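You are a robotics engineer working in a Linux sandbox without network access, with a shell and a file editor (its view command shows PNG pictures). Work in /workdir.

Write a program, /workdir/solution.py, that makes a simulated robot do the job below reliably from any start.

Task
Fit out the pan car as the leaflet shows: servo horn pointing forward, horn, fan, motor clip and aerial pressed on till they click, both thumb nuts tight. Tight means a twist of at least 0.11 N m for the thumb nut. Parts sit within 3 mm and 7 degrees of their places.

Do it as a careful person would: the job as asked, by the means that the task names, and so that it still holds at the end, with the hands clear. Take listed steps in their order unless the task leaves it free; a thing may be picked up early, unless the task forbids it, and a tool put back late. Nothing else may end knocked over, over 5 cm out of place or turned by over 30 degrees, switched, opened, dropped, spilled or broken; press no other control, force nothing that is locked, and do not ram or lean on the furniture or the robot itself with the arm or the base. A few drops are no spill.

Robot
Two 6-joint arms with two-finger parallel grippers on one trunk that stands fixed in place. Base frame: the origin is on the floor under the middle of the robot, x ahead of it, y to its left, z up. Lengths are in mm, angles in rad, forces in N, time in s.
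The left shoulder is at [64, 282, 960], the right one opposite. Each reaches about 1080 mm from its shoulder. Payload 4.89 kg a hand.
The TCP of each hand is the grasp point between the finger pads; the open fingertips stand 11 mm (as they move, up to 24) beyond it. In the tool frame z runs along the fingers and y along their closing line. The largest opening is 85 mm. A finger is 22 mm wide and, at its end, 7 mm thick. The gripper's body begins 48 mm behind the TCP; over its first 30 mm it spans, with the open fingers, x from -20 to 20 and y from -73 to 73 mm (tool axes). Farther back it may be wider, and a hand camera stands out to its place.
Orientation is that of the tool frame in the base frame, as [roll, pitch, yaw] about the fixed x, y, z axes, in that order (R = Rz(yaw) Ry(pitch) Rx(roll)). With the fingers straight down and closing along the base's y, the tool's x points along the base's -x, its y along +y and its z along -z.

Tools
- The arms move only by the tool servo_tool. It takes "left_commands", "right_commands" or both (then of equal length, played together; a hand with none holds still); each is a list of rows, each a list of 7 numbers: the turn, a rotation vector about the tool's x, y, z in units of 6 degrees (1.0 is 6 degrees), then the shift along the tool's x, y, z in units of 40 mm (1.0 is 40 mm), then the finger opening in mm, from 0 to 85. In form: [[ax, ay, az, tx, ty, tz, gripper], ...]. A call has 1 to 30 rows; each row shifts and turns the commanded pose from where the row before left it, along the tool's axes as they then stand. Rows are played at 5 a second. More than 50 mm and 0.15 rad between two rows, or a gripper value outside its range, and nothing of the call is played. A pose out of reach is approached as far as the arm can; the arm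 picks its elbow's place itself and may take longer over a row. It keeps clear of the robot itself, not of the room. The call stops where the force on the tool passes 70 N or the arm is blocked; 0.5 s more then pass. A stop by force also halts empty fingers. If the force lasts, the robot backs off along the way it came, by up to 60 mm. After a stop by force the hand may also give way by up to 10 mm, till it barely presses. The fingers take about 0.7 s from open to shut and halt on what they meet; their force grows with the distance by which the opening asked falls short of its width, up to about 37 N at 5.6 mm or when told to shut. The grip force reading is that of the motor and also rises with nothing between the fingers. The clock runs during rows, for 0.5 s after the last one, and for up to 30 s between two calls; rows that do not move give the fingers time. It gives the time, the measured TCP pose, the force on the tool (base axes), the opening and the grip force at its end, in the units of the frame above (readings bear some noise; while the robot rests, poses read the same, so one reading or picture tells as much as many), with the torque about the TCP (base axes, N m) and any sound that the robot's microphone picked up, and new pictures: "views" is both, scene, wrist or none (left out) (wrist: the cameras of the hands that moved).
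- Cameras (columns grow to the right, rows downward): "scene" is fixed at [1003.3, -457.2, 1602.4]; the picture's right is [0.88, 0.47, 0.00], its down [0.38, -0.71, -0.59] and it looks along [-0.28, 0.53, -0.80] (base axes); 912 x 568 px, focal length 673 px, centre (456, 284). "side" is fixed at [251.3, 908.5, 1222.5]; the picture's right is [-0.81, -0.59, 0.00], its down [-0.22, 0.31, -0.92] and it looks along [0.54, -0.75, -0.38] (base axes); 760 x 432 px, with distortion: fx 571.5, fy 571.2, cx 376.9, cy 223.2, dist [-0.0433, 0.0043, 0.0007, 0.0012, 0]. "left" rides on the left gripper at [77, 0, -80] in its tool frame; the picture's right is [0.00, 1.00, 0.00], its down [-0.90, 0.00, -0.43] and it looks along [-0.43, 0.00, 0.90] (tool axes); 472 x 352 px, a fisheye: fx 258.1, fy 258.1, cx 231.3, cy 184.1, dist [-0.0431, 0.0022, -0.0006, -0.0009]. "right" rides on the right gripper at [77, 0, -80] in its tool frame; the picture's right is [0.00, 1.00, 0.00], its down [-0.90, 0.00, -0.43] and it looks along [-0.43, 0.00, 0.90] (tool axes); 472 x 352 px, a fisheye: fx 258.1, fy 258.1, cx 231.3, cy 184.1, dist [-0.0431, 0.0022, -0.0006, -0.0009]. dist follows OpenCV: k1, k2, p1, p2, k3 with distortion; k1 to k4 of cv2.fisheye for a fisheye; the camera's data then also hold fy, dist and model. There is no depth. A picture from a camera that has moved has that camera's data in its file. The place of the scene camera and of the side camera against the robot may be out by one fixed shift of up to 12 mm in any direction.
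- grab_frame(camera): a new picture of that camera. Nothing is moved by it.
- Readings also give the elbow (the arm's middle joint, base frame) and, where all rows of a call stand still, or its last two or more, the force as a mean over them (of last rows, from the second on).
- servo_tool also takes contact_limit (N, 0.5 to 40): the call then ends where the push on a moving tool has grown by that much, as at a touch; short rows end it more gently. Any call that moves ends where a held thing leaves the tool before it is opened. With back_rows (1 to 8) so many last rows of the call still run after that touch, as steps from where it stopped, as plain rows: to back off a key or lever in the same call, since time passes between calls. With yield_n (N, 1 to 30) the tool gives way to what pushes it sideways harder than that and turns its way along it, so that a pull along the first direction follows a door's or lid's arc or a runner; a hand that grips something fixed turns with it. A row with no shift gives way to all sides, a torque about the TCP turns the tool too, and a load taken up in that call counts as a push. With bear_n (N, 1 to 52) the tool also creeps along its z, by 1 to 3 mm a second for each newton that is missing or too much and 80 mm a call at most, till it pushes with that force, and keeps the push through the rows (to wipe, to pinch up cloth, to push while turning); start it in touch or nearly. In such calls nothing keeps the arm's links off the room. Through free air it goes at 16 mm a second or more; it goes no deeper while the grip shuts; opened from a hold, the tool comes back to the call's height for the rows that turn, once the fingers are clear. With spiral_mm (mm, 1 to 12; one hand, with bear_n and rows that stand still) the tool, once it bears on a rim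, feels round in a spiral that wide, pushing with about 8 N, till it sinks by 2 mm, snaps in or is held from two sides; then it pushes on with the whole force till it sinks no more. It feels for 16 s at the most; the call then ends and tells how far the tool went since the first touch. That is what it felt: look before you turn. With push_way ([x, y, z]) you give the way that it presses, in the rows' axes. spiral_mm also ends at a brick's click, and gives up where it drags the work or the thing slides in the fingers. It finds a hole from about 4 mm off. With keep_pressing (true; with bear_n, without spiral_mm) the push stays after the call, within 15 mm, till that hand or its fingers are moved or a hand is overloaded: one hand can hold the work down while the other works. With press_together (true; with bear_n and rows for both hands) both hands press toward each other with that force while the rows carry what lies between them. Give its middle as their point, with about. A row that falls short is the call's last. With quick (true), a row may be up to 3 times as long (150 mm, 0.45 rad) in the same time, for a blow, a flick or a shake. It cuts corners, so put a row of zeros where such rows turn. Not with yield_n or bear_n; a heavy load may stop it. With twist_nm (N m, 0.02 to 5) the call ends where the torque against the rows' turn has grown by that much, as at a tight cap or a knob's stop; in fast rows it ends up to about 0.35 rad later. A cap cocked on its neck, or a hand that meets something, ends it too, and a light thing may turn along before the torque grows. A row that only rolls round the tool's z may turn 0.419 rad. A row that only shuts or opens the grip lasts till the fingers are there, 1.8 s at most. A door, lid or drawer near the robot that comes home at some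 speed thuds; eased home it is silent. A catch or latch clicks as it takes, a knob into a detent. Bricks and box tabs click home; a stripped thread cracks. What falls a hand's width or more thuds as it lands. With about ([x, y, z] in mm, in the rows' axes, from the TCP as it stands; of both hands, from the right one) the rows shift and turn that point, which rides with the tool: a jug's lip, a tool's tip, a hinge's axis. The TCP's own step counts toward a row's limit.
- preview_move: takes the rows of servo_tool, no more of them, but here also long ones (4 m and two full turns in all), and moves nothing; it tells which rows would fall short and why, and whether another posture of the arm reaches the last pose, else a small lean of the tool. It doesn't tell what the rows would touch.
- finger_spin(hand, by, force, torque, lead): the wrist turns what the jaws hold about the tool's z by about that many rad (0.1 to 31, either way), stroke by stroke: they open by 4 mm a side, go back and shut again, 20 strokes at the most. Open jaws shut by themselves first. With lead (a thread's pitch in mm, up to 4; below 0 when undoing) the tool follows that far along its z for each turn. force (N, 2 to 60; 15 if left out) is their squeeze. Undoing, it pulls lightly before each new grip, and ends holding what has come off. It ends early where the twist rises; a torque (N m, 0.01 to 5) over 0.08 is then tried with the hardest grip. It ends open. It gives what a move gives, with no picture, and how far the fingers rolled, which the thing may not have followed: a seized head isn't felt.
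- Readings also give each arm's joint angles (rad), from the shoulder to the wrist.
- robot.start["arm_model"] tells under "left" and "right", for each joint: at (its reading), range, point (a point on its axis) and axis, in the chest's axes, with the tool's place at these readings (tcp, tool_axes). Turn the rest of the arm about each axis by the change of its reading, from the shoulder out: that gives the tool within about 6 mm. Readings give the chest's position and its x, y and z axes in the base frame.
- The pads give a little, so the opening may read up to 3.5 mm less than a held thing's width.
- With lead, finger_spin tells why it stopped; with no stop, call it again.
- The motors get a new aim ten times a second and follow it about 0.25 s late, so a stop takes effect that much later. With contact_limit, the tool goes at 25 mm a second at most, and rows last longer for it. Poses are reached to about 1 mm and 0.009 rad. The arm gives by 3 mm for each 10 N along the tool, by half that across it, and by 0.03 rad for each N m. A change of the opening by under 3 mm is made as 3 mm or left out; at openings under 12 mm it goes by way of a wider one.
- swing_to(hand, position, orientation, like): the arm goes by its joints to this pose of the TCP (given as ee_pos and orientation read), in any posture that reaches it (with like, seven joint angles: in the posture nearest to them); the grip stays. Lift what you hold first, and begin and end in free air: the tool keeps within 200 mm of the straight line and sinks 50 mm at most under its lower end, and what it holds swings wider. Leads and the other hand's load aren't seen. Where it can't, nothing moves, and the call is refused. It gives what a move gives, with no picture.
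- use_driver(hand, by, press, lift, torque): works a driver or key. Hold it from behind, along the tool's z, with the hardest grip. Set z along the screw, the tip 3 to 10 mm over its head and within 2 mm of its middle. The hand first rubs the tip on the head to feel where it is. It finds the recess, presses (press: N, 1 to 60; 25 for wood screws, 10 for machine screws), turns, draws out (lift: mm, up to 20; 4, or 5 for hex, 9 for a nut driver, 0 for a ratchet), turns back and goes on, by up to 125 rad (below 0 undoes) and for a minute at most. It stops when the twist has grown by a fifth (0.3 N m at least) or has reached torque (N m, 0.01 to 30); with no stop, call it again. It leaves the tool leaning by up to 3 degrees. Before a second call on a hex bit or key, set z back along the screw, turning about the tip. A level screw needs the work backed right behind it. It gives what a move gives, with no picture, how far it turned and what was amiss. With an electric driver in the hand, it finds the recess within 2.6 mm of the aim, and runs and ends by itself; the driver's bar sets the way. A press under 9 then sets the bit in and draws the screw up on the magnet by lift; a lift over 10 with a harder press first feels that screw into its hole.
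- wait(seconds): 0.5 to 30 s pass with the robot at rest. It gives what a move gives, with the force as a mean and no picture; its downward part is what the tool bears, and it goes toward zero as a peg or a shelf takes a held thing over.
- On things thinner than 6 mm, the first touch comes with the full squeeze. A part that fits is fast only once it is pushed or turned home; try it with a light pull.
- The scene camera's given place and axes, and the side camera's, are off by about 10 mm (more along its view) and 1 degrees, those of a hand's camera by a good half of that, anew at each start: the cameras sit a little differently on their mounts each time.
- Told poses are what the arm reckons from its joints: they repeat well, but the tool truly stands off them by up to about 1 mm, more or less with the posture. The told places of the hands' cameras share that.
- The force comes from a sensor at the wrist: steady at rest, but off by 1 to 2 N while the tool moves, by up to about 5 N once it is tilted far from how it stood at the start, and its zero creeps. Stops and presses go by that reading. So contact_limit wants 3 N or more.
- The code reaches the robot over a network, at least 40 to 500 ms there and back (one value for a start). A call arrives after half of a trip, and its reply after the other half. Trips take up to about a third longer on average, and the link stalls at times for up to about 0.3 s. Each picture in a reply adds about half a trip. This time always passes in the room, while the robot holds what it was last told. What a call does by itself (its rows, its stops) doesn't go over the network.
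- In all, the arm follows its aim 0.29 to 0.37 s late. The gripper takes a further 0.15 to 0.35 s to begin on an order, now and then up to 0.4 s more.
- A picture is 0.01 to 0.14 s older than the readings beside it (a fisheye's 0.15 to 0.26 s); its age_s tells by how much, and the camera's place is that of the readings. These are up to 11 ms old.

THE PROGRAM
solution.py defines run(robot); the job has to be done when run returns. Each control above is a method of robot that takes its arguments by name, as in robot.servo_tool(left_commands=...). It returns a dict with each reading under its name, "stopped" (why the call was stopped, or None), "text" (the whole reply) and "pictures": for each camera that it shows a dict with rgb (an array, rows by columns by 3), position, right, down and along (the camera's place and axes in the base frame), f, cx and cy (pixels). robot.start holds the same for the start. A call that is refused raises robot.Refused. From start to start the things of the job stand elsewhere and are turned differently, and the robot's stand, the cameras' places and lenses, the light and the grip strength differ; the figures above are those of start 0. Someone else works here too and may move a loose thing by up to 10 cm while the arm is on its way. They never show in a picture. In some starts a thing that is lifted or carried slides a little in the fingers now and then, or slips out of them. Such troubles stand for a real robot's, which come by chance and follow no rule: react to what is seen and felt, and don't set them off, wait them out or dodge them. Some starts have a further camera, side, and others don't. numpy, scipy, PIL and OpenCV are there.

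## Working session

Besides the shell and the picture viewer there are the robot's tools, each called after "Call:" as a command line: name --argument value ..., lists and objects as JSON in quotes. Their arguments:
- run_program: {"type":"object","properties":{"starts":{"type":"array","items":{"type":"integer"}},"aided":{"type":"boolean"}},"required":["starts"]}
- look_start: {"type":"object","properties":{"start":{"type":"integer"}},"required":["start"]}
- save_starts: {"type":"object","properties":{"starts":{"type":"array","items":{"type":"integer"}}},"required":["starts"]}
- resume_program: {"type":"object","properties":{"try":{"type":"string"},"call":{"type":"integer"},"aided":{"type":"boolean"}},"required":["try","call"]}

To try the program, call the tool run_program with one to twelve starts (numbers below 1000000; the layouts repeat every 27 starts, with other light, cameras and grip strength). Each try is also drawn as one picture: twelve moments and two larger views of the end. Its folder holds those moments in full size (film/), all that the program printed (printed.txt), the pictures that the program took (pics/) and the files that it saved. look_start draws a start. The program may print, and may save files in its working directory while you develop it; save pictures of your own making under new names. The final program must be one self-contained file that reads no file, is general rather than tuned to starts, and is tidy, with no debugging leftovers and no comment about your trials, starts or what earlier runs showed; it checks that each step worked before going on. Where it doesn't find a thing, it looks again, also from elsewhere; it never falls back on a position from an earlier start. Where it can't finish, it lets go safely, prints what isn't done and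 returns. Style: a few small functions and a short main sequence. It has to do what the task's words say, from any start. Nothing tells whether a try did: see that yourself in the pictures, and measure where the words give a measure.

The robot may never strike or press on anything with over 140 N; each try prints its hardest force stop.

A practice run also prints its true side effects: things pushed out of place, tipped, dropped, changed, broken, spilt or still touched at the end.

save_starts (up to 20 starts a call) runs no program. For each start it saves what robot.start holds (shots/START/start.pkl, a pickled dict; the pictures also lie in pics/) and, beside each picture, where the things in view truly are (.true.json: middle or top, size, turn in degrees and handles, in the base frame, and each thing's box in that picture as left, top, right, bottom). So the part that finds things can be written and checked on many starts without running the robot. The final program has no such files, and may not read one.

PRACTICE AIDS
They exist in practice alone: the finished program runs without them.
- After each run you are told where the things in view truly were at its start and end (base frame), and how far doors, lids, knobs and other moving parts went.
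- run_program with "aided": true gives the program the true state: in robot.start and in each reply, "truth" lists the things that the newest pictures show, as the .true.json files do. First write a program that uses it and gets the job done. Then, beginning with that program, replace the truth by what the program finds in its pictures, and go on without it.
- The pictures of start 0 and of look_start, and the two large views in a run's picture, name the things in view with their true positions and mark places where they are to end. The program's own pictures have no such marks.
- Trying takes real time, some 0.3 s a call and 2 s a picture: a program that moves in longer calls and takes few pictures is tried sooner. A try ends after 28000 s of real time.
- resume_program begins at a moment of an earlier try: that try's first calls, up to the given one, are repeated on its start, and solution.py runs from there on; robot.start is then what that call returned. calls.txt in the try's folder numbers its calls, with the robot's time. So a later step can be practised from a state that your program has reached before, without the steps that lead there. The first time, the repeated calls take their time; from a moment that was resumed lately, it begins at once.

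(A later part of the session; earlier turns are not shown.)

```bash
cd /workdir; cat src/a_geometry.py src/b_models.py
```

```text
"""Fits out the pan car, step by step as its leaflet shows.

Every thing is described by a few solids. The hand cameras find the things by colour and then
measure them by fitting the solids' edges to the pictures. Lengths are in mm, angles in degrees,
poses are 4 x 4 matrices.
"""
import itertools
from contextlib import suppress
from dataclasses import dataclass, field, replace
from functools import lru_cache
from operator import itemgetter

import cv2
import numpy as np
from scipy.spatial.transform import Rotation

TABLE = 740.0
DECK = 8.8
first = itemgetter(0)


class Trouble(Exception):
    """A step did not go as it should."""


# ---------------------------------------------------------------- poses and solids

def frame(place, axes):
    T = np.eye(4)
    T[:3, :3], T[:3, 3] = axes, place
    return T


def shift(x=0.0, y=0.0, z=0.0):
    return frame((x, y, z), np.eye(3))


def turn(x=0.0, y=0.0, z=0.0):
    return frame(0, Rotation.from_rotvec(np.radians([x, y, z])).as_matrix())


def spin_of(T):
    return np.degrees(Rotation.from_matrix(T[:3, :3]).as_rotvec())


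def inverse(T):
    return frame(-T[:3, 3] @ T[:3, :3], T[:3, :3].T)


def apply(T, points):
    return np.asarray(points) @ T[:3, :3].T + T[:3, 3]


def unit(v):
    return v / (np.linalg.norm(v, axis=-1, keepdims=True) + 1e-12)


def heading(T):
    return np.degrees(np.arctan2(T[1, 0] - T[0, 1], T[0, 0] + T[1, 1]))


def gap(A, B):
    """Distance and angle between two poses."""
    return np.linalg.norm(A[:3, 3] - B[:3, 3]), np.linalg.norm(spin_of(inverse(A) @ B))


def prism(outline, low, high, colour='grey', along='z'):
    """A solid as its two end rings; the outline gives the two other coordinates in their order."""
    outline = np.asarray(outline, float)
    return np.array([np.insert(outline, 'xyz'.index(along), end, axis=1) for end in (low, high)]), colour


def circle(r, a=0.0, b=0.0, sides=24):
    t = np.arange(sides) * 2 * np.pi / sides
    return np.c_[a + r * np.cos(t), b + r * np.sin(t)]


def oblong(half_a, half_b, a=0.0, b=0.0):
    return np.array([(1, 1), (-1, 1), (-1, -1), (1, -1)]) * (half_a, half_b) + (a, b)


def mirrored(half):
    return list(half) + [(a, -b) for a, b in half[::-1]]


def mark(outline, z, colour='black'):
    """A label or hole on a level face."""
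    return prism(outline, z, z, colour)


class Shape:
    """A union of solids: knows its edges and what it hides."""

    def __init__(self, solids, spacing=1.5):
        self.solids = solids
        self.corners = np.concatenate([rings.reshape(-1, 3) for rings, _ in solids])
        self.low, self.high = self.corners.min(0), self.corners.max(0)
        self.middle = (self.low + self.high) / 2
        planes, edges, count, self.colours = [], [], 0, []
        for rings, colour in solids:
            n = rings.shape[1]
            area = unit(np.cross(rings[0], np.roll(rings[0], -1, 0)).sum(0))
            sides = unit(np.cross(np.roll(rings[0], -1, 0) - rings[0], area))
            rise = rings[1, 0] - rings[0, 0]
            up = unit(rise) if rise.any() else np.array([0, 0, 1.0])
            for i in range(n):
                a, b = count + i, count + (i + 1) % n
                edges.append((a + n, b + n, up, sides[i] if rise.any() else up, colour))
                if rise.any():
                    edges += [(a, b, -up, sides[i], colour), (a, a + n, sides[i - 1], sides[i], colour)]
            if rise.any():
                normals, on = np.r_[sides, [-up, up]], np.r_[rings[0], rings[:, 0]]
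                planes.append(np.c_[normals, (normals * on).sum(1)])
                self.colours.append(colour)
            count += 2 * n
        self.planes = np.concatenate(planes).astype(np.float32)
        self.starts = np.cumsum([0] + [len(p) for p in planes[:-1]])
        if spacing:
            self.sample_edges(edges, spacing)

    def sample_edges(self, edges, spacing):
        a, b, n1, n2, colours = (np.array(column) for column in zip(*edges))
        counts = np.ceil(np.linalg.norm(self.corners[b] - self.corners[a], axis=1) / spacing).astype(int)
        share = np.concatenate([(np.arange(c) + 0.5) / c for c in counts])[:, None]
        a, b, n1, n2, colours = (np.repeat(v, counts, axis=0) for v in (a, b, n1, n2, colours))
        points = self.corners[a] * (1 - share) + self.corners[b] * share
        cosine = (n1 * n2).sum(1)
        alike = colours[:, None] == np.array(self.colours)
        filled = sum((self.holds(points + 0.3 * (i * n1 + j * n2)) & alike).any(1).astype(int)
                     for i in (-1, 1) for j in (-1, 1))
        painted = (cosine > 0.9999) & (n1[:, 2] > 0.9999)
        keep = painted | np.where(cosine < 0.8, (filled != 2) & (filled != 4), ~self.holds(points + 0.3 * n1).any(1))
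        self.ends, self.share = (a[keep], b[keep]), share[keep]
        self.points, self.tangents = points[keep], unit(self.corners[b] - self.corners[a])[keep]
        self.faces, self.sharp = (n1[keep], n2[keep]), (painted | (cosine < 0.8))[keep]

    def holds(self, points):
        outside = points.astype(np.float32) @ self.planes[:, :3].T - self.planes[:, 3]
        return np.maximum.reduceat(outside, self.starts, axis=1) < 0

    def hides(self, eye, points, margin=-0.25):
        """Whether the shape, grown by margin, lies between the eye and each point (in its own frame)."""
        room = self.planes[:, 3] + margin - self.planes[:, :3] @ eye.astype(np.float32)
        speed = (points - eye).astype(np.float32) @ self.planes[:, :3].T + np.float32(1e-7)
        t = room / speed
        enter = np.maximum.reduceat(np.where(speed < 0, t, 0), self.starts, axis=1)
        leave = np.minimum.reduceat(np.where(speed > 0, t, 1), self.starts, axis=1)
        return (enter < leave).any(1)

    def outline_from(self, eye):
        """Indices of the edge points that show from the eye (in the shape's frame)."""
        one, two = ((normals * (eye - self.points)).sum(1) > 0 for normals in self.faces)
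        shown = np.flatnonzero((one | two) & (self.sharp | (one != two)))
        return shown[~self.hides(eye, self.points[shown])]


def lying(shape, R):
    """The pose in which the shape, turned by R, lies on the table's plane, centred on the origin."""
    corners = apply(R, shape.corners)
    x, y, _ = (corners.min(0) + corners.max(0)) / 2
    return shift(-x, -y, -corners[:, 2].min()) @ R

# ---------------------------------------------------------------- the things of the job

def transponder():
    return [prism(oblong(8.9, 10.8), 0, 13.6, 'red'), mark(oblong(7.2, 3.7), 13.6, 'white')]


def servo():
    body = oblong(9.8, 19.8)
    return [prism(body, 0, 15.5, 'purple'), prism(body, 15.5, 24.5), prism(body, 24.5, 32.6, 'purple'),
            prism(oblong(8.9, 27), 25.2, 27, 'purple'), prism(circle(8.3, 0, -10), 32.6, 37.6, 'purple'),
            prism(circle(2.3, 0, -10, 12), 37.6, 43, 'brass')]


def horn():
    return [prism(circle(7), 0, 9.2, 'white'), prism(mirrored([(4, 5.6), (24, 3.5)]), 0, 4.4, 'white'),
            mark(circle(2.8, sides=12), 9.2), prism(circle(2, 19.8, sides=8), 7.4, 9)]


def controller():
    return ([prism(oblong(18.6, 15.8), 0, 15, 'blue'), prism(oblong(17, 15), 15, 19.6, 'blue')]
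            + [prism(circle(1.2, x, y, 8), 19.6, 23.4) for x, y in oblong(11.6, 11.6)])


def receiver():
    return [prism(oblong(17.8, 11.8), 0, 15.8, 'white')] + [
        mark(oblong(2.9, 1.1, x, y), 15.8) for x in (-13.5, 13.5) for y in (-6, -2, 2, 6)]


def fan():
    return ([prism(oblong(15, 15), 0, 10, 'black'), mark(circle(13), 10), mark(circle(4.5, sides=12), 10, 'white')]
            + [mark(circle(2.1, x, y, 8), 10) for x, y in oblong(11.6, 11.6)])


def motor():
    can = circle(17.6, 0, 17.7, 32)
    return [prism(can, 17, 25.5, 'black', 'y'), prism(can, -20, 17, 'grey', 'y'), prism(can, -25.5, -20, 'purple', 'y'),
            prism(circle(10.3, 0, 17.7), -38.4, -31.8, 'black', 'y')]


def clip():
    arc = circle(1)[1:12]
    inner, outer = (np.r_[[(r, 0)], r * arc + (0, 1.8), [(-r, 0)]] for r in (18.7, 23.3))
    return [prism([inner[i], outer[i], outer[i + 1], inner[i + 1]], -6.8, 6.8, 'red', 'y') for i in range(12)]


def battery():
    return [prism(oblong(23.2, 47.7), 0, 25, 'yellow'), mark(oblong(16.8, 40.4), 25)]


def strap():
    return ([prism(oblong(7.9, 67.8), 0, 3.2, 'orange'), prism(oblong(7.9, 46.3), 3.2, 10, 'orange')]
            + [mark(circle(3.2, 0, y, 12), 3.2, 'carbon') for y in (-60, 60)])


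def nut():
    return [prism(circle(9.2), 3, 13, 'brass'), prism(circle(5.6), 0.1, 3, 'brass'),
            prism(circle(3, sides=12), 0, 0.1, 'black'), mark(circle(3, sides=12), 13)]


def foam():
    outline = mirrored([(-12.9, 64.8), (-0.8, 65.7), (11.9, 57.3), (21.6, 38), (24.8, 14.5)])
    return [prism(outline, 0, 17.6, 'carbon')] + [mark(circle(3.7, 0, y, 12), 17.6, 'hole') for y in (-30, 30)]


def brace():
    return ([prism(mirrored([(8.9, 36), (6, 39.7), (-6, 39.7), (-8.9, 36)]), 0, 8.6, 'green')]
            + [mark(circle(r, 0, y, 12), 8.6) for r, y in ((3.6, -30), (4.5, -14), (4.5, 0), (4.5, 14), (3.6, 30))])


def aerial():
    return [prism(circle(7.5), 0, 13, 'pink'), prism(circle(1.8, sides=12), 13, 78, 'pink'),
            prism(circle(2.2, sides=12), 78, 85, 'black')]


def pocket(x, y, half_x, half_y, floor, rim):
    return ([prism(oblong(0.1, half_y, x + s * half_x, y), floor, rim, 'black') for s in (-1, 1)]
            + [prism(oblong(half_x, 0.1, x, y + s * half_y), floor, rim, 'black') for s in (-1, 1)])


def chassis():
    """x is forward, y to the car's left, z up from the table."""
    plate = [(-166.5, 28.5), (-160.3, 39.7), (-149, 41.3), (-79.1, 42.4), (-69.7, 56.4), (-52.5, 67.9), (-29.3, 67.8),
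             (-19.6, 58.2), (50, 57.5), (92, 35.9), (125.7, 35), (136.2, 44), (167.2, 43.8), (173.3, 30)]
    solids = [mark(mirrored(plate), DECK, 'carbon'), prism(oblong(13.5, 17, 113.4), DECK, 18.8, 'black'),
              prism(circle(7.1, 23.5, 4), DECK, 9.5, 'black'), prism(circle(2.3, 23.5, 4, 12), 9.5, 22.7, 'black'),
              prism(circle(25, -145.6, 27.8), -38.1, -32, 'cream', 'y'),
              prism(circle(2.9, -145.6, 27.8, 12), -62, 62, 'black', 'y'),
              prism(oblong(11.7, 1.5, -108.5, 28.6), DECK, 36, 'blue'),
              prism(oblong(11.7, 1.3, -108.5, -29.3), DECK, 21.7, 'blue')]
    solids += pocket(-40.5, 0, 26.3, 51, DECK, 17) + pocket(23.5, 37.5, 21, 15.1, DECK, 14)
    solids += pocket(23.5, -34.5, 22, 19.2, DECK, 14.8) + pocket(71.5, 9.9, 13.1, 23.2, DECK, 20.5)
    solids += pocket(113.4, 0, 12, 14, 18.8, 23.7)
    for s in (-1, 1):
        solids += [prism(circle(4.7, -40.5, s * 60, 16), DECK, 34.2, 'blue'),
                   prism(circle(2.3, -40.5, s * 60, 12), 34.2, 46),
                   prism(circle(2.7, 155.5, s * 30, 12), DECK, 58, 'black'),
                   prism(circle(27.8, -145.6, 27.8, 32), s * 62, s * 96.2, 'black', 'y'),
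                   prism(circle(27.8, 112.5, 27.8, 32), s * 72, s * 94, 'black', 'y'),
                   prism([(97, s * 18), (126, s * 18), (118.6, s * 65.3), (106, s * 65.3)], 13, 13.5, 'black'),
                   prism(oblong(2.6, 5.3, -108.5 + s * 20.7, 18.5), DECK, 26.7, 'blue'),
                   prism(oblong(2.6, 3.8, -108.5 + s * 20.7, -18.1), DECK, 26.7, 'blue')]
        solids += [mark(circle(2.6, x, s * y, 8), DECK, 'grey') for x, y in ((-160.6, 24.2), (-88.6, 34), (-74.6, 30.1))]
    return solids


def leaflet():
    return [prism(oblong(6, 215, 12 * i + 4), 0, 20 * i + 20) for i in range(13)]


def shell():
    return [prism(oblong(210, 98), 0, 72, 'red'), prism(oblong(130, 55), 72, 110, 'red')]


def wooden_rest():
    return [prism(oblong(26, 26), 0, 22, 'wood')]


def fingertip(opening):
    """How far the fingertips stand beyond the TCP."""
    return np.sqrt(57.5 ** 2 - (opening / 2 - 5.5) ** 2) - 33


def gripper(opening):
    """The fingers and their links, in the tool frame."""
    def link(y, z, radius, to_y, to_z):
        ends = np.r_[circle(radius, y, z, 16), circle(radius, to_y, to_z, 16)]
        return cv2.convexHull(np.float32(ends))[:, 0]

    y, z = opening / 2, fingertip(opening)
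    pad = [(10.8, z - 37.2), (10.8, z - 3), (8, z - 0.1), (-8, z - 0.1), (-10.8, z - 3), (-10.8, z - 37.2)]
    solids = []
    for s in (-1, 1):
        solids += [prism(pad, s * (y + 0.2), s * (y + 1.8), 'black', 'y'), prism(pad, s * (y + 1.8), s * (y + 7), 'grey', 'y'),
                   prism(link(s * (y + 8.5), z - 44.3, 6.2, s * 13.2, -77), -10.8, 10.8, 'black', 'x'),
                   prism(link(s * (y + 25.7), z - 51.4, 6, s * (45 + 0.42 * y), -84), -11.8, 11.8, 'black', 'x')]
    return solids


def lattice(boxes, spacing):
    """Points on the skin of boxes, each given by its x, y and z ranges and mirrored in y."""
    points = []
    for box in boxes:
        steps = [np.linspace(a, b, int(np.ceil((b - a) / spacing)) + 1) for a, b in box]
        grid = np.array(list(itertools.product(*steps)))
        points += [grid[(grid[..., None] == box).any((1, 2))]]
    return np.concatenate(points + [p * (1, -1, 1) for p in points]).astype(np.float32)


@lru_cache(None)
def hand_points(least, most):
    """Points on the fingers, and on the rest of the hand, as it works between two openings."""
    y, wide, z = least / 2, min(most, 85) / 2, fingertip(least)
    fingers = [((-8, 8), (y, wide + 7), (z - 1, z)), ((-11, 11), (y, wide + 7), (z - 10, z - 3)),
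               ((-11, 11), (wide + 10, wide + 11), (z - 22, z - 12))]
    bulk = [((-8, 8), (y + 4, wide + 7), (z - 38, z - 24)), ((-14, 14), (y, wide + 28), (z - 60, z - 41)),
            ((-18, 18), (8, 46 + 0.5 * wide), (-84, -48)), ((-42, 42), (8, 38), (-290, -80)),
            ((62, 100), (8, 44), (-110, -84)), ((-70, -44), (8, 24), (-135, -86))]
    return lattice(fingers, 4), lattice(bulk, 16)


@dataclass
class Grasp:
    """The tool's pose and the pinched point in a part's frame, the width between the pads, and how poor a hold that is."""
    pose: np.ndarray
    centre: tuple
    width: float
    cost: float


ALONG_X, ALONG_Y, ALONG_Z = turn(z=90), turn(), turn(x=90)
MAKESHIFT = 1.5


def pinch(closing, width, centre, deepest=13, cost=0.0, leans=range(-60, 61, 10)):
    """The grasps that close on a part in one direction, with the centre inside the pads."""
    grasps = []
    for flip, lean, depth, aside in itertools.product((0, 180), leans, (1, 2.5, 4, 6, 9, 13), (-6, 0, 6)):
        if depth <= deepest and (lean or not aside):
            pose = shift(*centre) @ closing @ turn(z=flip) @ turn(y=180 + lean) @ shift(aside, 0, depth - fingertip(width))
            grasps.append(Grasp(pose, centre, width, cost + 1 / (1 + depth) + abs(aside) / 40))
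    return grasps


@lru_cache(None)
def makeshifts(shape):
    """Poor grasps on any end or corner of a shape where the pads meet it squarely."""
    grasps = []
    for closing, lean in itertools.product((ALONG_X, ALONG_Y, ALONG_Z), range(0, 360, 15)):
        axes = closing @ turn(y=lean)
        (x, y, z), middle = apply(inverse(axes), shape.points).T, apply(inverse(axes), shape.middle)
        for aside, depth in itertools.product(np.linspace(x.min() + 4, x.max() - 4, 3 if np.ptp(x) < 45 else 5), (5, 9, 15, 23)):
            under = abs(x - aside) < 10
            tip = z[under].min() + depth
            outer, held = y[under & (z < tip - 2.5)], y[(abs(x - aside) < 12) & (z < tip + 1)]
            width, centre = 2 * np.ceil(np.ptp(held) / 2), (aside, (held.min() + held.max()) / 2, tip - 3)
            if np.ptp(held) - np.ptp(outer) < 1 and width < 70 and tip < z.max() + 3 and tip - z[abs(x - aside) < 24].min() < 55:
                cost = MAKESHIFT + 1 + 6 / depth + np.linalg.norm(centre - middle) / 25
                grasps += [Grasp(axes @ shift(*centre) @ shift(z=3 - fingertip(width)) @ turn(z=flip), apply(axes, centre), width, cost)
                           for flip in (0, 180)]
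    return grasps


def gape(width, skew):
    """The opening that takes in a bar lying at an angle to the pads."""
    return (width + 22 * np.sin(np.radians(abs(skew)))) / np.cos(np.radians(skew))


@dataclass(eq=False)
class Part:
    """A part: its seat on the car, how deep it goes in, how it can be held and how it is fastened.

    stances are the turns in which it can lie on the table, the usual one first; only a shaken part is
    expected in the others. blanks are the places where it was looked for in vain.
    """
    name: str
    shape: Shape
    seat: tuple
    entry: float
    symmetry: int
    grasps: list
    fastening: str = ''
    stances: tuple = ((0, 0),)
    fuss: float = 6.0
    soft: bool = False
    rolls: float = 0.0
    pose: np.ndarray = None
    blanks: list = field(default_factory=list)
    shaken: bool = False
    fast: bool = False
    fitted: bool = False

    @property
    def proud(self):
        """How far above its seat it may come to rest before it is fastened."""
        return 6.3 if self.fastening == 'screw' else 3.0

    @property
    def loose(self):
        return bool(self.fastening) and not self.fast

    def middle(self):
        return apply(self.pose, self.shape.middle)

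    def height(self, T):
        """How far it is above the table at T."""
        return apply(T, self.shape.corners)[:, 2].min() - TABLE

    def fall(self, T):
        self.pose, self.shaken = shift(z=-self.height(T)) @ T, True

    def squashed(self, width):
        """Its shape between fingers that are width apart."""
        centre, scale = self.grasps[0].centre, (width / self.grasps[0].width, 1, 1)
        return Shape([((rings - centre) * scale + centre, colour) for rings, colour in self.shape.solids], 2)

    def twins(self, T):
        """The poses in which the part looks as it does at T."""
        return np.array([T @ turn(z=360 * i / self.symmetry) for i in range(self.symmetry)])

    def is_round(self, T):
        return self.symmetry > 4 and abs(T[2, 2]) > 0.9

    def credit(self, places):
        """How far a sighting at each place deserves to be believed."""
        return 0.75 ** sum(np.linalg.norm(places - blank, axis=-1) < 20 for blank in self.blanks)

    def levelled(self, T):
        """The pose on the table to which it sinks from T, if T is close to one of its stances."""
        ups = [twin[:3, :3] @ turn(*stance)[2, :3] for twin in self.twins(T) for stance in self.stances]
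        up = max(ups, key=itemgetter(2))
        if up[2] > 0.9:
            return shift(*apply(T, self.shape.middle)[:2], TABLE) @ lying(self.shape, turn(*np.degrees(np.arccos(min(up[2], 1))) * unit(np.cross(up, (0, 0, 1)))) @ T)

    def rests(self, step, tumbled=False):
        """Its poses on the table, step degrees apart."""
        poses = []
        for stance in self.stances[:None if tumbled else 1]:
            rest = lying(self.shape, turn(*stance))
            poses += [turn(z=yaw) @ rest for yaw in np.arange(0, 360 / (self.symmetry if abs(rest[2, 2]) > 0.9 else 1), step)]
        return poses


def parts_list():
    """The parts in the leaflet's order."""
    def block(z, x, y):
        return pinch(ALONG_X, x, (0, 0, z)) + pinch(ALONG_Y, y, (0, 0, z))

    def bar(z, width, reach):
        return sum((pinch(ALONG_X, width, (0, y, z), cost=0.6 * abs(y) / reach) for y in (-reach, 0, reach)), [])

    def thumb_nut(side, y):
        grasps = pinch(ALONG_X, 18.4, (0, 0, 8), deepest=6)
        return Part(f'{side} thumb nut', Shape(nut(), 1), (-40.5, y, 38), 8.6, 24, grasps, 'screw', box[:3] + ((39, 0),), fuss=1e3)

    box = ((0, 0), (180, 0), (90, 0), (0, 90))
    return [
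        Part('transponder', Shape(transponder()), (113.4, 0, 20.5), 4, 2, block(9, 17.8, 21.6), '', box),
        Part('servo', Shape(servo()), (71.5, 9.9, DECK), 12, 1, bar(24, 19.6, 12), '', ((0, 0), (0, 90), (0, -90))),
        Part('horn', Shape(horn(), 1), (71.5, 0, 47.4), 6, 1, pinch(ALONG_Y, 14, (0, 0, 6)), 'poke',
             box[:2] + ((90, 6, -6), (-90, 6, 6)), rolls=8),
        Part('speed controller', Shape(controller()), (23.5, -34.5, DECK), 6.5, 2, block(11.5, 37.8, 31.6), '', box),
        Part('receiver', Shape(receiver()), (23.5, 37.5, DECK), 5.5, 2, block(11, 35.6, 23.6), '', box),
        Part('fan', Shape(fan()), (23.5, -34.5, 29), 4, 4, pinch(ALONG_X, 30, (0, 0, 6)), 'press', box[:3]),
        Part('motor', Shape(motor()), (-108.5, 0, 10.8), 26, 1, bar(16, 35.4, 12) + pinch(ALONG_Y, 64, (0, -6.5, 16), cost=MAKESHIFT)),
        Part('motor clip', Shape(clip()), (-108.5, 18.5, 27), 10, 2,
             pinch(ALONG_Y, 13.6, (0, 0, 23), deepest=2.5) + pinch(ALONG_Z, 7.8, (0, 0, 21.2), deepest=4, cost=MAKESHIFT + 1)
             + pinch(ALONG_X, 46.6, (0, -3, 6.4), cost=MAKESHIFT, leans=range(-120, 121, 30)), 'press', box[:3], shaken=True),
        Part('battery', Shape(battery(), 2), (-40.5, 0, DECK), 8.5, 2, bar(17, 46.6, 25), '', box),
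        Part('strap', Shape(strap(), 2), (-40.5, 0, 35), 12, 2, bar(6, 15.8, 36), '', box[:2] + box[3:]),
        thumb_nut('left', 60),
        thumb_nut('right', -60),
        Part('foam bumper', Shape(foam(), 2), (155.5, 0, DECK), 50, 1, pinch(ALONG_X, 37.7, (6, 0, 11)), soft=True),
        Part('brace', Shape(brace()), (155.5, 0, 26.6), 32, 2, bar(5.5, 17.8, 26), '', box[::3]),
        Part('aerial', Shape(aerial()), (23.5, 4, 12), 11, 24, pinch(ALONG_X, 3.6, (0, 0, 22), deepest=6), 'press', ((0, 0), (94, 0)))]
```

```bash
cd /workdir; cat src/c_view.py src/d_find.py
```

```text
# ---------------------------------------------------------------- measuring in pictures

def stress_hue(change):
    """Weighs a change of colour a little more than a change of brightness."""
    return 1.3 * change - 0.4 * change.mean(-1, keepdims=True)


class View:
    """A hand camera's picture, the camera's pose, the posed shapes in its way and the tones expected behind them."""

    def __init__(self, picture, eye, blockers=()):
        self.picture, self.rgb = picture, picture['rgb']
        self.focal, self.centre = np.array([picture['f'], picture['fy']]), np.array([picture['cx'], picture['cy']])
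        self.bend = np.r_[picture['dist'][::-1], 1]
        self.eye, self.blockers, self.backdrop = eye, list(blockers), np.zeros(self.rgb.shape, np.float32)
        self.smooth = cv2.GaussianBlur(self.rgb.astype(np.float32), (0, 0), 0.7)
        dx, dy = (stress_hue(cv2.Sobel(self.smooth, -1, *order, scale=1 / 8)) for order in ((1, 0), (0, 1)))
        tensor = np.dstack([(dx * dx).sum(-1), (dx * dy).sum(-1), (dy * dy).sum(-1)])
        self.tensor = cv2.GaussianBlur(tensor / (4 + 0.06 * self.smooth.mean(-1, keepdims=True)) ** 2, (0, 0), 0.8)

    def project(self, points):
        local = apply(inverse(self.eye), points)
        r = np.hypot(local[..., 0], local[..., 1]) + 1e-9
        angle = np.arctan2(r, local[..., 2])
        return self.centre + self.focal * local[..., :2] * (angle * np.polyval(self.bend, angle ** 2) / r)[..., None]

    def inside(self, pixels, border=5):
        size = np.array(self.rgb.shape[1::-1])
        return (((pixels > border) & (pixels < size - 1 - border)).all(-1)
                & (np.linalg.norm(pixels - self.centre, axis=-1) < 0.52 * size[0] - border))

    def sees(self, points, others=()):
        seen = self.inside(self.project(points))
        for shape, T in self.blockers + list(others):
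            back = inverse(T)
            seen[seen] = ~shape.hides(apply(back, self.eye[:3, 3]), apply(back, points[seen]), margin=0.6)
        return seen


def sample(image, pixels):
    return cv2.remap(image, pixels.astype(np.float32), None, cv2.INTER_LINEAR)


class Edges:
    """The edge points of a posed shape that show in a view."""

    def __init__(self, view, shape, T, others=()):
        index = shape.outline_from(apply(inverse(T), view.eye[:3, 3]))
        index = index[view.sees(apply(T, shape.points[index]), others)]
        if len(index) < 8:
            raise Trouble('too little of it shows')
        self.view, self.points = view, shape.points[index]
        self.pixels = self.at(T)
        self.along = unit(view.project(apply(T, self.points + 0.1 * shape.tangents[index])) - self.pixels)
        self.across = self.along[:, ::-1] * (1, -1)

    def at(self, T):
        return self.view.project(apply(T, self.points))

    def strength(self, pixels):
        """The mean contrast across the edges, for each set of places in the picture."""
        u, v = self.across.T
        square = (sample(self.view.tensor, pixels) * np.c_[u * u, 2 * u * v, v * v].astype(np.float32)).sum(-1)
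        return (square / (1 + square)).mean(-1)

    def peaks(self, reach):
        """For each point the offset in pixels of the strong edge near it, and that edge's weight."""
        steps = np.arange(-reach - 0.5, reach + 1, 0.5)
        lines = self.pixels[:, None] + steps[:, None] * self.across[:, None]
        colours = sum(sample(self.view.smooth, lines + k * self.along[:, None]) for k in (-1.5, 0, 1.5)) / 3
        change = np.linalg.norm(stress_hue(colours[:, 2:] - colours[:, :-2]), axis=-1)
        c, steps = change / (4 + 0.06 * colours.mean((1, 2)))[:, None], steps[2:-2]
        crest = (c[:, 1:-1] >= c[:, :-2]) & (c[:, 1:-1] > c[:, 2:])
        best = (crest * np.minimum(c[:, 1:-1], 3) * np.exp(-(steps / reach) ** 2)).argmax(1)
        before, at, after = (c[np.arange(len(c)), best + k] for k in range(3))
        fine = np.clip(0.25 * (after - before) / np.maximum(2 * at - before - after, 1e-6), -0.25, 0.25)
        return steps[best] + fine, crest.any(1) * at ** 2 / (1 + at ** 2)


def fit(shape, T, views, spread, pivot=None, others=()):
    """Lays the shape's edges on those in the views; returns the pose and the share of its edges that were met.

    spread tells how far T may be off: along the pivot's axes, then about them.
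    """
    pivot, spread = shift(*apply(T, shape.middle)) if pivot is None else pivot, np.array(spread, float)

    def posed(x):
        return pivot @ shift(*(x * spread)[:3]) @ turn(*(x * spread)[3:]) @ inverse(pivot) @ T

    def linearise(x):
        for edges in (Edges(view, shape, posed(x), others) for view in views):
            yield edges, np.stack([(edges.at(posed(x + 0.01 * d)) - edges.pixels) / 0.01 for d in np.eye(6)])

    x = np.zeros(6)
    for scale in (1.3, 0.4):
        steps = scale * np.r_[np.zeros((1, 6)), np.random.default_rng(0).normal(size=(1500, 6))]
        merit = np.mean([edges.strength(edges.pixels + np.tensordot(steps, motion, 1)) for edges, motion in linearise(x)], 0)
        x = x + steps[np.argmax(merit - 0.001 * ((x + steps) ** 2).sum(1))]
    for reach in (3, 2, 2, 1.5):
        table = np.hstack([np.r_[(motion * edges.across).sum(-1), edges.peaks(reach)] for edges, motion in linearise(x)])
        slopes, (offsets, weights), step = table[:6], table[6:], np.zeros(6)
        for _ in range(6):
            trust = weights / (1 + (4 * (offsets - step @ slopes) / reach) ** 2)
            step = np.linalg.solve((slopes * trust) @ slopes.T + np.eye(6), (slopes * trust) @ offsets - x)
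        x = x + step
    return posed(x), trust.mean()

# ---------------------------------------------------------------- finding things

def tones(rgb):
    """Brightness and two hues, on a scale where exposure and colour cast are mere offsets."""
    mix = np.array([[0.25, 0.25, 0.25], [0.9, -0.9, 0], [0.45, 0.45, -0.9]], np.float32)
    return np.log(np.asarray(rgb, np.float32) + 25) @ mix.T


PAINTS = {name: tones(rgb) for name, rgb in dict(
    table=(120, 120, 120), grey=(150, 145, 135), white=(205, 202, 202), black=(52, 51, 51), carbon=(82, 78, 74),
    hole=(10, 10, 10),
    red=(190, 55, 52), purple=(108, 62, 138), blue=(12, 68, 108), yellow=(215, 185, 70), brass=(220, 190, 120),
    orange=(210, 112, 58), green=(75, 168, 92), pink=(195, 78, 132), wood=(205, 165, 115), cream=(175, 168, 138)).items()}


def paint(shape, T, eye, project, size):
    """Draws a posed shape as seen from the eye: its tones against the table's, and where it covers."""
    image, cover = np.zeros((*size, 3), np.float32), np.zeros(size, np.uint8)
    faces_eye = (eye - T[:3, 3]) @ T[:3, 2] > shape.high[2]

    def order(solid):
        corners = apply(T, solid[0]).reshape(-1, 3)
        return round(corners[:, 2].max(), 1), not np.ptp(solid[0][..., 2]), -np.linalg.norm(corners.mean(0) - eye)

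    for rings, colour in sorted(shape.solids, key=order):
        pixels, flat = np.int32(np.round(16 * project(apply(T, rings)))), (rings[0] == rings[1]).all()
        if faces_eye or not flat:
            outline = [pixels[0] if flat else cv2.convexHull(pixels.reshape(-1, 2))]
            cv2.fillPoly(image, outline, (PAINTS[colour] - PAINTS['table']).tolist(), shift=4)
            cv2.fillPoly(cover, outline, 1, shift=4)
    return image, cover


def disc(radius):
    return cv2.getStructuringElement(cv2.MORPH_ELLIPSE, (2 * radius + 1,) * 2)


@lru_cache(32)
def open_field(view):
    """The pixels of a view that lie in the picture's circle and off the hand."""
    size = view.rgb.shape[:2]
    field = view.inside(np.dstack(np.meshgrid(np.arange(size[1]), np.arange(size[0]))), 2)
    for shape, T in view.blockers:
        field &= cv2.dilate(paint(shape, T, view.eye[:3, 3], view.project, size)[1], disc(5)) == 0
    return field.astype(np.float32)


def expect(view, things):
    """Draws the known things on the view's backdrop."""
    for shape, T in things:
        image, cover = paint(shape, T, view.eye[:3, 3], view.project, view.rgb.shape[:2])
        view.backdrop[cover > 0] = image[cover > 0]


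def agreement(view, shape, T):
    """How well the colours in a view suit the shape at T."""
    image, cover = paint(shape, T, view.eye[:3, 3], view.project, view.rgb.shape[:2])
    window = cv2.dilate(cover, disc(5)) * open_field(view) > 0
    if not cover[window].any():
        return 0
    drawn = cv2.blur(image - view.backdrop * cover[..., None], (2, 2))[window]
    seen = tones(view.smooth[window]) - view.backdrop[window]
    drawn, seen = drawn - drawn.mean(0), seen - seen.mean(0)
    return (drawn * seen).sum() / np.sqrt((drawn ** 2).sum() * ((seen ** 2).sum() + 0.1 * (drawn ** 2).sum()) + 1e-9)


def clues(view, shape):
    """For each pixel, how clearly it departs from the backdrop towards one of the shape's colours."""
    def pull(backdrop, colour):
        change, aim = (seen - backdrop) * weights, (PAINTS[colour] - PAINTS['table'] - backdrop) * weights
        full = np.linalg.norm(aim, axis=-1) + 1e-6
        along = (change * aim).sum(-1) / full
        return np.minimum(along, full) - 0.4 * full - 0.7 * np.sqrt(abs((change ** 2).sum(-1) - along ** 2))

    seen, field, weights = tones(view.smooth), open_field(view), np.ones(view.rgb.shape, np.float32)
    seen -= np.median((seen - view.backdrop)[field > 0], axis=0)
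    shade = cv2.medianBlur(cv2.resize((seen - view.backdrop)[..., 0] * field, None, fx=1 / 16, fy=1 / 16), 5)
    seen[..., 0] -= cv2.resize(shade, field.shape[::-1])
    weights[..., 0] = 0.6 * (cv2.blur(view.backdrop[..., 0], (7, 7)) > -0.4)
    backdrops = [np.roll(view.backdrop, step, (0, 1)) for step in ((0, 0), (2, 2), (2, -2), (-2, 2), (-2, -2))]
    pulls = [np.min([pull(backdrop, colour) for backdrop in backdrops], 0) for colour in {colour for _, colour in shape.solids}]
    return field * (np.max(pulls, 0) - 0.01).clip(-0.08, 0.15)


def silhouettes(view, shape, poses):
    """For each pose, the pixels that the shape covers."""
    pixels = np.int32(16 * view.project(shape.corners @ poses[:, :3, :3].swapaxes(1, 2) + poses[:, None, :3, 3]))
    for outlines in zip(*np.split(pixels, np.cumsum([2 * rings.shape[1] for rings, _ in shape.solids[:-1]], dtype=int), axis=1)):
        cover = np.zeros(view.rgb.shape[:2], np.uint8)
        for outline in outlines:
            cv2.fillConvexPoly(cover, cv2.convexHull(outline), 1, shift=4)
        yield cover


def tumbled(views, shape, places):
    """A few poses, turned anyhow, in which the shape covers what the backdrops don't explain; places are those to try."""
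    def merits(poses):
        return sum(np.array([cv2.mean(clue, cover)[0] * cv2.countNonZero(cover) for cover in silhouettes(view, shape, poses)])
                   for view, clue in zip(views, maps))

    def stirred(poses, scale):
        moved, (swings, steps) = poses.copy(), scale * chance.normal(size=(2, len(poses), 3)) * chance.exponential(size=(2, len(poses), 1))
        moved[:, :3, :3] = Rotation.from_rotvec(0.6 * swings).as_matrix() @ poses[:, :3, :3]
        pivots = chance.choice(shape.corners, (len(poses), 2)).mean(1)
        moved[:, :3, 3] += ((poses - moved)[:, :3, :3] @ pivots[..., None])[..., 0] + 5 * steps
        return moved

    maps, chance = [clues(view, shape) for view in views], np.random.default_rng(0)
    for attempt in range(3):
        odds = np.min([sample(cv2.blur(clue, (9, 9)), view.project(places)) for view, clue in zip(views, maps)], 0).ravel()
        seeds = places.reshape(-1, 3)[chance.choice(np.argsort(-odds)[:100], 1500)]
        poses = np.array([frame(seed, R) @ shift(*-chance.choice(shape.corners, 4).mean(0))
                          for seed, R in zip(seeds, Rotation.from_quat(chance.normal(size=(1500, 4))).as_matrix())])
        for scale in np.geomspace(1.2, 0.1, 14):
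            best = poses[np.argsort(-merits(poses))[:20]]
            poses = np.r_[best, stirred(np.repeat(best, 15, axis=0), scale)]
        for view, clue in zip(views, maps):
            clue[cv2.dilate(next(silhouettes(view, shape, best)), disc(4)) > 0] = -0.01
        alike = [best[0] @ shift(*shape.middle) @ frame(0, R) @ shift(*-shape.middle) for R in Rotation.create_group('O').as_matrix()]
        yield from sorted(alike, key=lambda T: -sum(agreement(view, shape, T) for view in views))[:3 - attempt]


@dataclass
class Sighting:
    """A pose, how well it suits a view, and how much of the view's edges it explains."""
    pose: np.ndarray
    score: float = 0.0
    proof: float = 0.0


def settle(views, shape, T, others=(), free=False):
    """The sighting of a shape that lies close to T; unless it is free, its height and lean stay as they are."""
    swing, sightings = min(6, 300 / np.linalg.norm(shape.high - shape.middle)), [Sighting(T)]
    for play in (2.5, 0.8):
        spread = np.array((play, play, play, swing, swing, swing) if free else (play, play, 0.01, 0.01, 0.01, swing))
        with suppress(Trouble):
            pose, _ = fit(shape, T, views, spread, others=others)
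            pose, met = fit(shape, pose, views, np.minimum(spread, (0.8, 0.8, 1, 3, 3, swing / 3)), others=others)
            suits = np.mean([max(agreement(view, shape, pose), 0) * view.sees(apply(pose, shape.points)).mean() for view in views])
            count = np.mean([len(Edges(view, shape, pose, others).points) for view in views])
            sightings.append(Sighting(pose, np.sqrt(met * suits), (met - 0.2) * count))
    return max(sightings, key=lambda sighting: sighting.score)


class Chart:
    """Views of a stretch of the table, laid over each other as seen from straight above."""

    def __init__(self, views, low, high, cell):
        self.views, self.low, self.cell = views, np.array(low, float), cell
        self.places = np.dstack(np.meshgrid(*(np.arange(a, b, cell) for a, b in zip(low, high))))
        self.fields, self.layers = [open_field(view) for view in views], {}
        ray = np.mean([view.eye[:3, 3] for view in views], 0) - (*self.places.mean((0, 1)), TABLE + 10)
        self.slant = ray / ray[2] if len(views) <= 2 else np.array([0, 0, 1.0])

    def points(self, height):
        return np.insert(self.places.astype(np.float32), 2, TABLE + height, axis=2)

    def layer(self, height):
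        """The mean tones at a height; the steeper and nearer a view, the more it counts."""
        if height not in self.layers:
            points, total, weight = self.points(height), 0, 1e-12
            for view, field in zip(self.views, self.fields):
                pixels, rays, shades = view.project(points), view.eye[:3, 3] - points, tones(view.smooth)
                share = sample(cv2.blur(cv2.erode(field, disc(4)), (9, 9)), pixels) * unit(rays)[..., 2] ** 16
                total = total + share[..., None] * sample(shades - np.median(shades[field > 0], axis=0), pixels)
                weight = weight + share
            self.layers[height] = np.float32(total / weight[..., None])
        return self.layers[height]

    def witnesses(self, shape, T, others=()):
        """The view that shows a shape best; of a pair, both unless it is hidden in one."""
        corners = apply(T, shape.corners)
        if len(self.views) == 2:
            return [view for view in self.views if view.sees(corners, others).mean() > 0.25] or self.views
        return [max(self.views, key=lambda view: view.sees(corners).mean() / np.linalg.norm(view.eye[:3, 3] - corners.mean(0)))]

    def cells(self, points):
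        return (points[..., :2] - self.low) / self.cell

    def footprints(self, things, margin):
        cover = np.zeros(self.places.shape[:2], np.uint8)
        for shape, T in things:
            cover |= paint(shape, T, T[:3, 3] + (0, 0, 1e4), self.cells, cover.shape)[1]
        return cv2.dilate(cover, disc(round(margin / self.cell))) > 0

    def likeness(self, shape, T):
        """How well the shape, lying as T has it at the origin, matches each place."""
        corners = apply(T, shape.corners)
        height = 22 if 22 < corners[:, 2].max() < 50 else 10

        def flatten(points):
            return (points[..., :2] - (points[..., 2:] - height) * self.slant[:2]) / self.cell

        half = int(abs(flatten(corners)).max() * 1.1) + 6
        size = 2 * half + 1
        image, cover = paint(shape, T, 1e4 * self.slant, lambda points: 4 * (flatten(points) + half) + 1.5, (4 * size,) * 2)
        window = np.float32(cv2.dilate(cv2.resize(cover, (size, size)), disc(4 + half // 12)))
        image = cv2.resize(cv2.GaussianBlur(image, (0, 0), 3.6), (size, size))
        image = (image - image[window > 0].mean(0)) * window[..., None]
        layer, energy = self.layer(height), (image ** 2).sum()
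        product = sum(cv2.filter2D(layer[..., k], -1, image[..., k]) for k in range(3))
        sums = cv2.filter2D(np.dstack([layer, (layer ** 2).sum(-1)]), -1, window)
        variance = np.maximum(sums[..., 3] - (sums[..., :3] ** 2).sum(-1) / window.sum(), 0)
        return product / np.sqrt(energy * (variance + 0.1 * energy))

    def search(self, shape, poses, allowed=1, least=-1):
        """The few likeliest, clearly different poses of a shape."""
        scores, found = np.array([self.likeness(shape, T) * allowed for T in poses]), []
        for _ in range(5):
            index, *at = np.unravel_index(scores.argmax(), scores.shape)
            place = self.places[tuple(at)]
            found += [(scores.max(), shift(*place, TABLE) @ poses[index])]
            alike = np.array([gap(T, poses[index])[1] < 50 for T in poses])
            scores[alike[:, None, None] & (np.linalg.norm(self.places - place, axis=-1) < 25)] = 0
        return [T for score, T in found if score >= max(0.75 * found[0][0], least)]

    def bright_edge(self, length, yaws):
        """The pose of the likeliest straight edge with plain table before it and something brighter behind."""
        rise = np.gradient(self.layer(0)[..., 0], axis=1)
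        edge = np.tanh(30 * rise) - np.roll(cv2.blur(np.tanh(30 * abs(rise)), (9, 1)), 7, axis=1)
        half, scores = int(length / 2 / self.cell), []
        for yaw in yaws:
            ends = np.int32(np.round(apply(shift(half, half) @ turn(z=yaw), [(0, -half, 0), (0, half, 0)])[:, :2]))
            line = cv2.line(np.zeros((2 * half + 1,) * 2, np.float32), *map(tuple, ends.tolist()), 1)
            scores.append(cv2.filter2D(edge, -1, line, borderType=cv2.BORDER_CONSTANT) * (self.places[..., 0] > 950))
        best, *at = np.unravel_index(np.argmax(scores), np.shape(scores))
        return shift(*self.places[tuple(at)], TABLE) @ turn(z=yaws[best])
```

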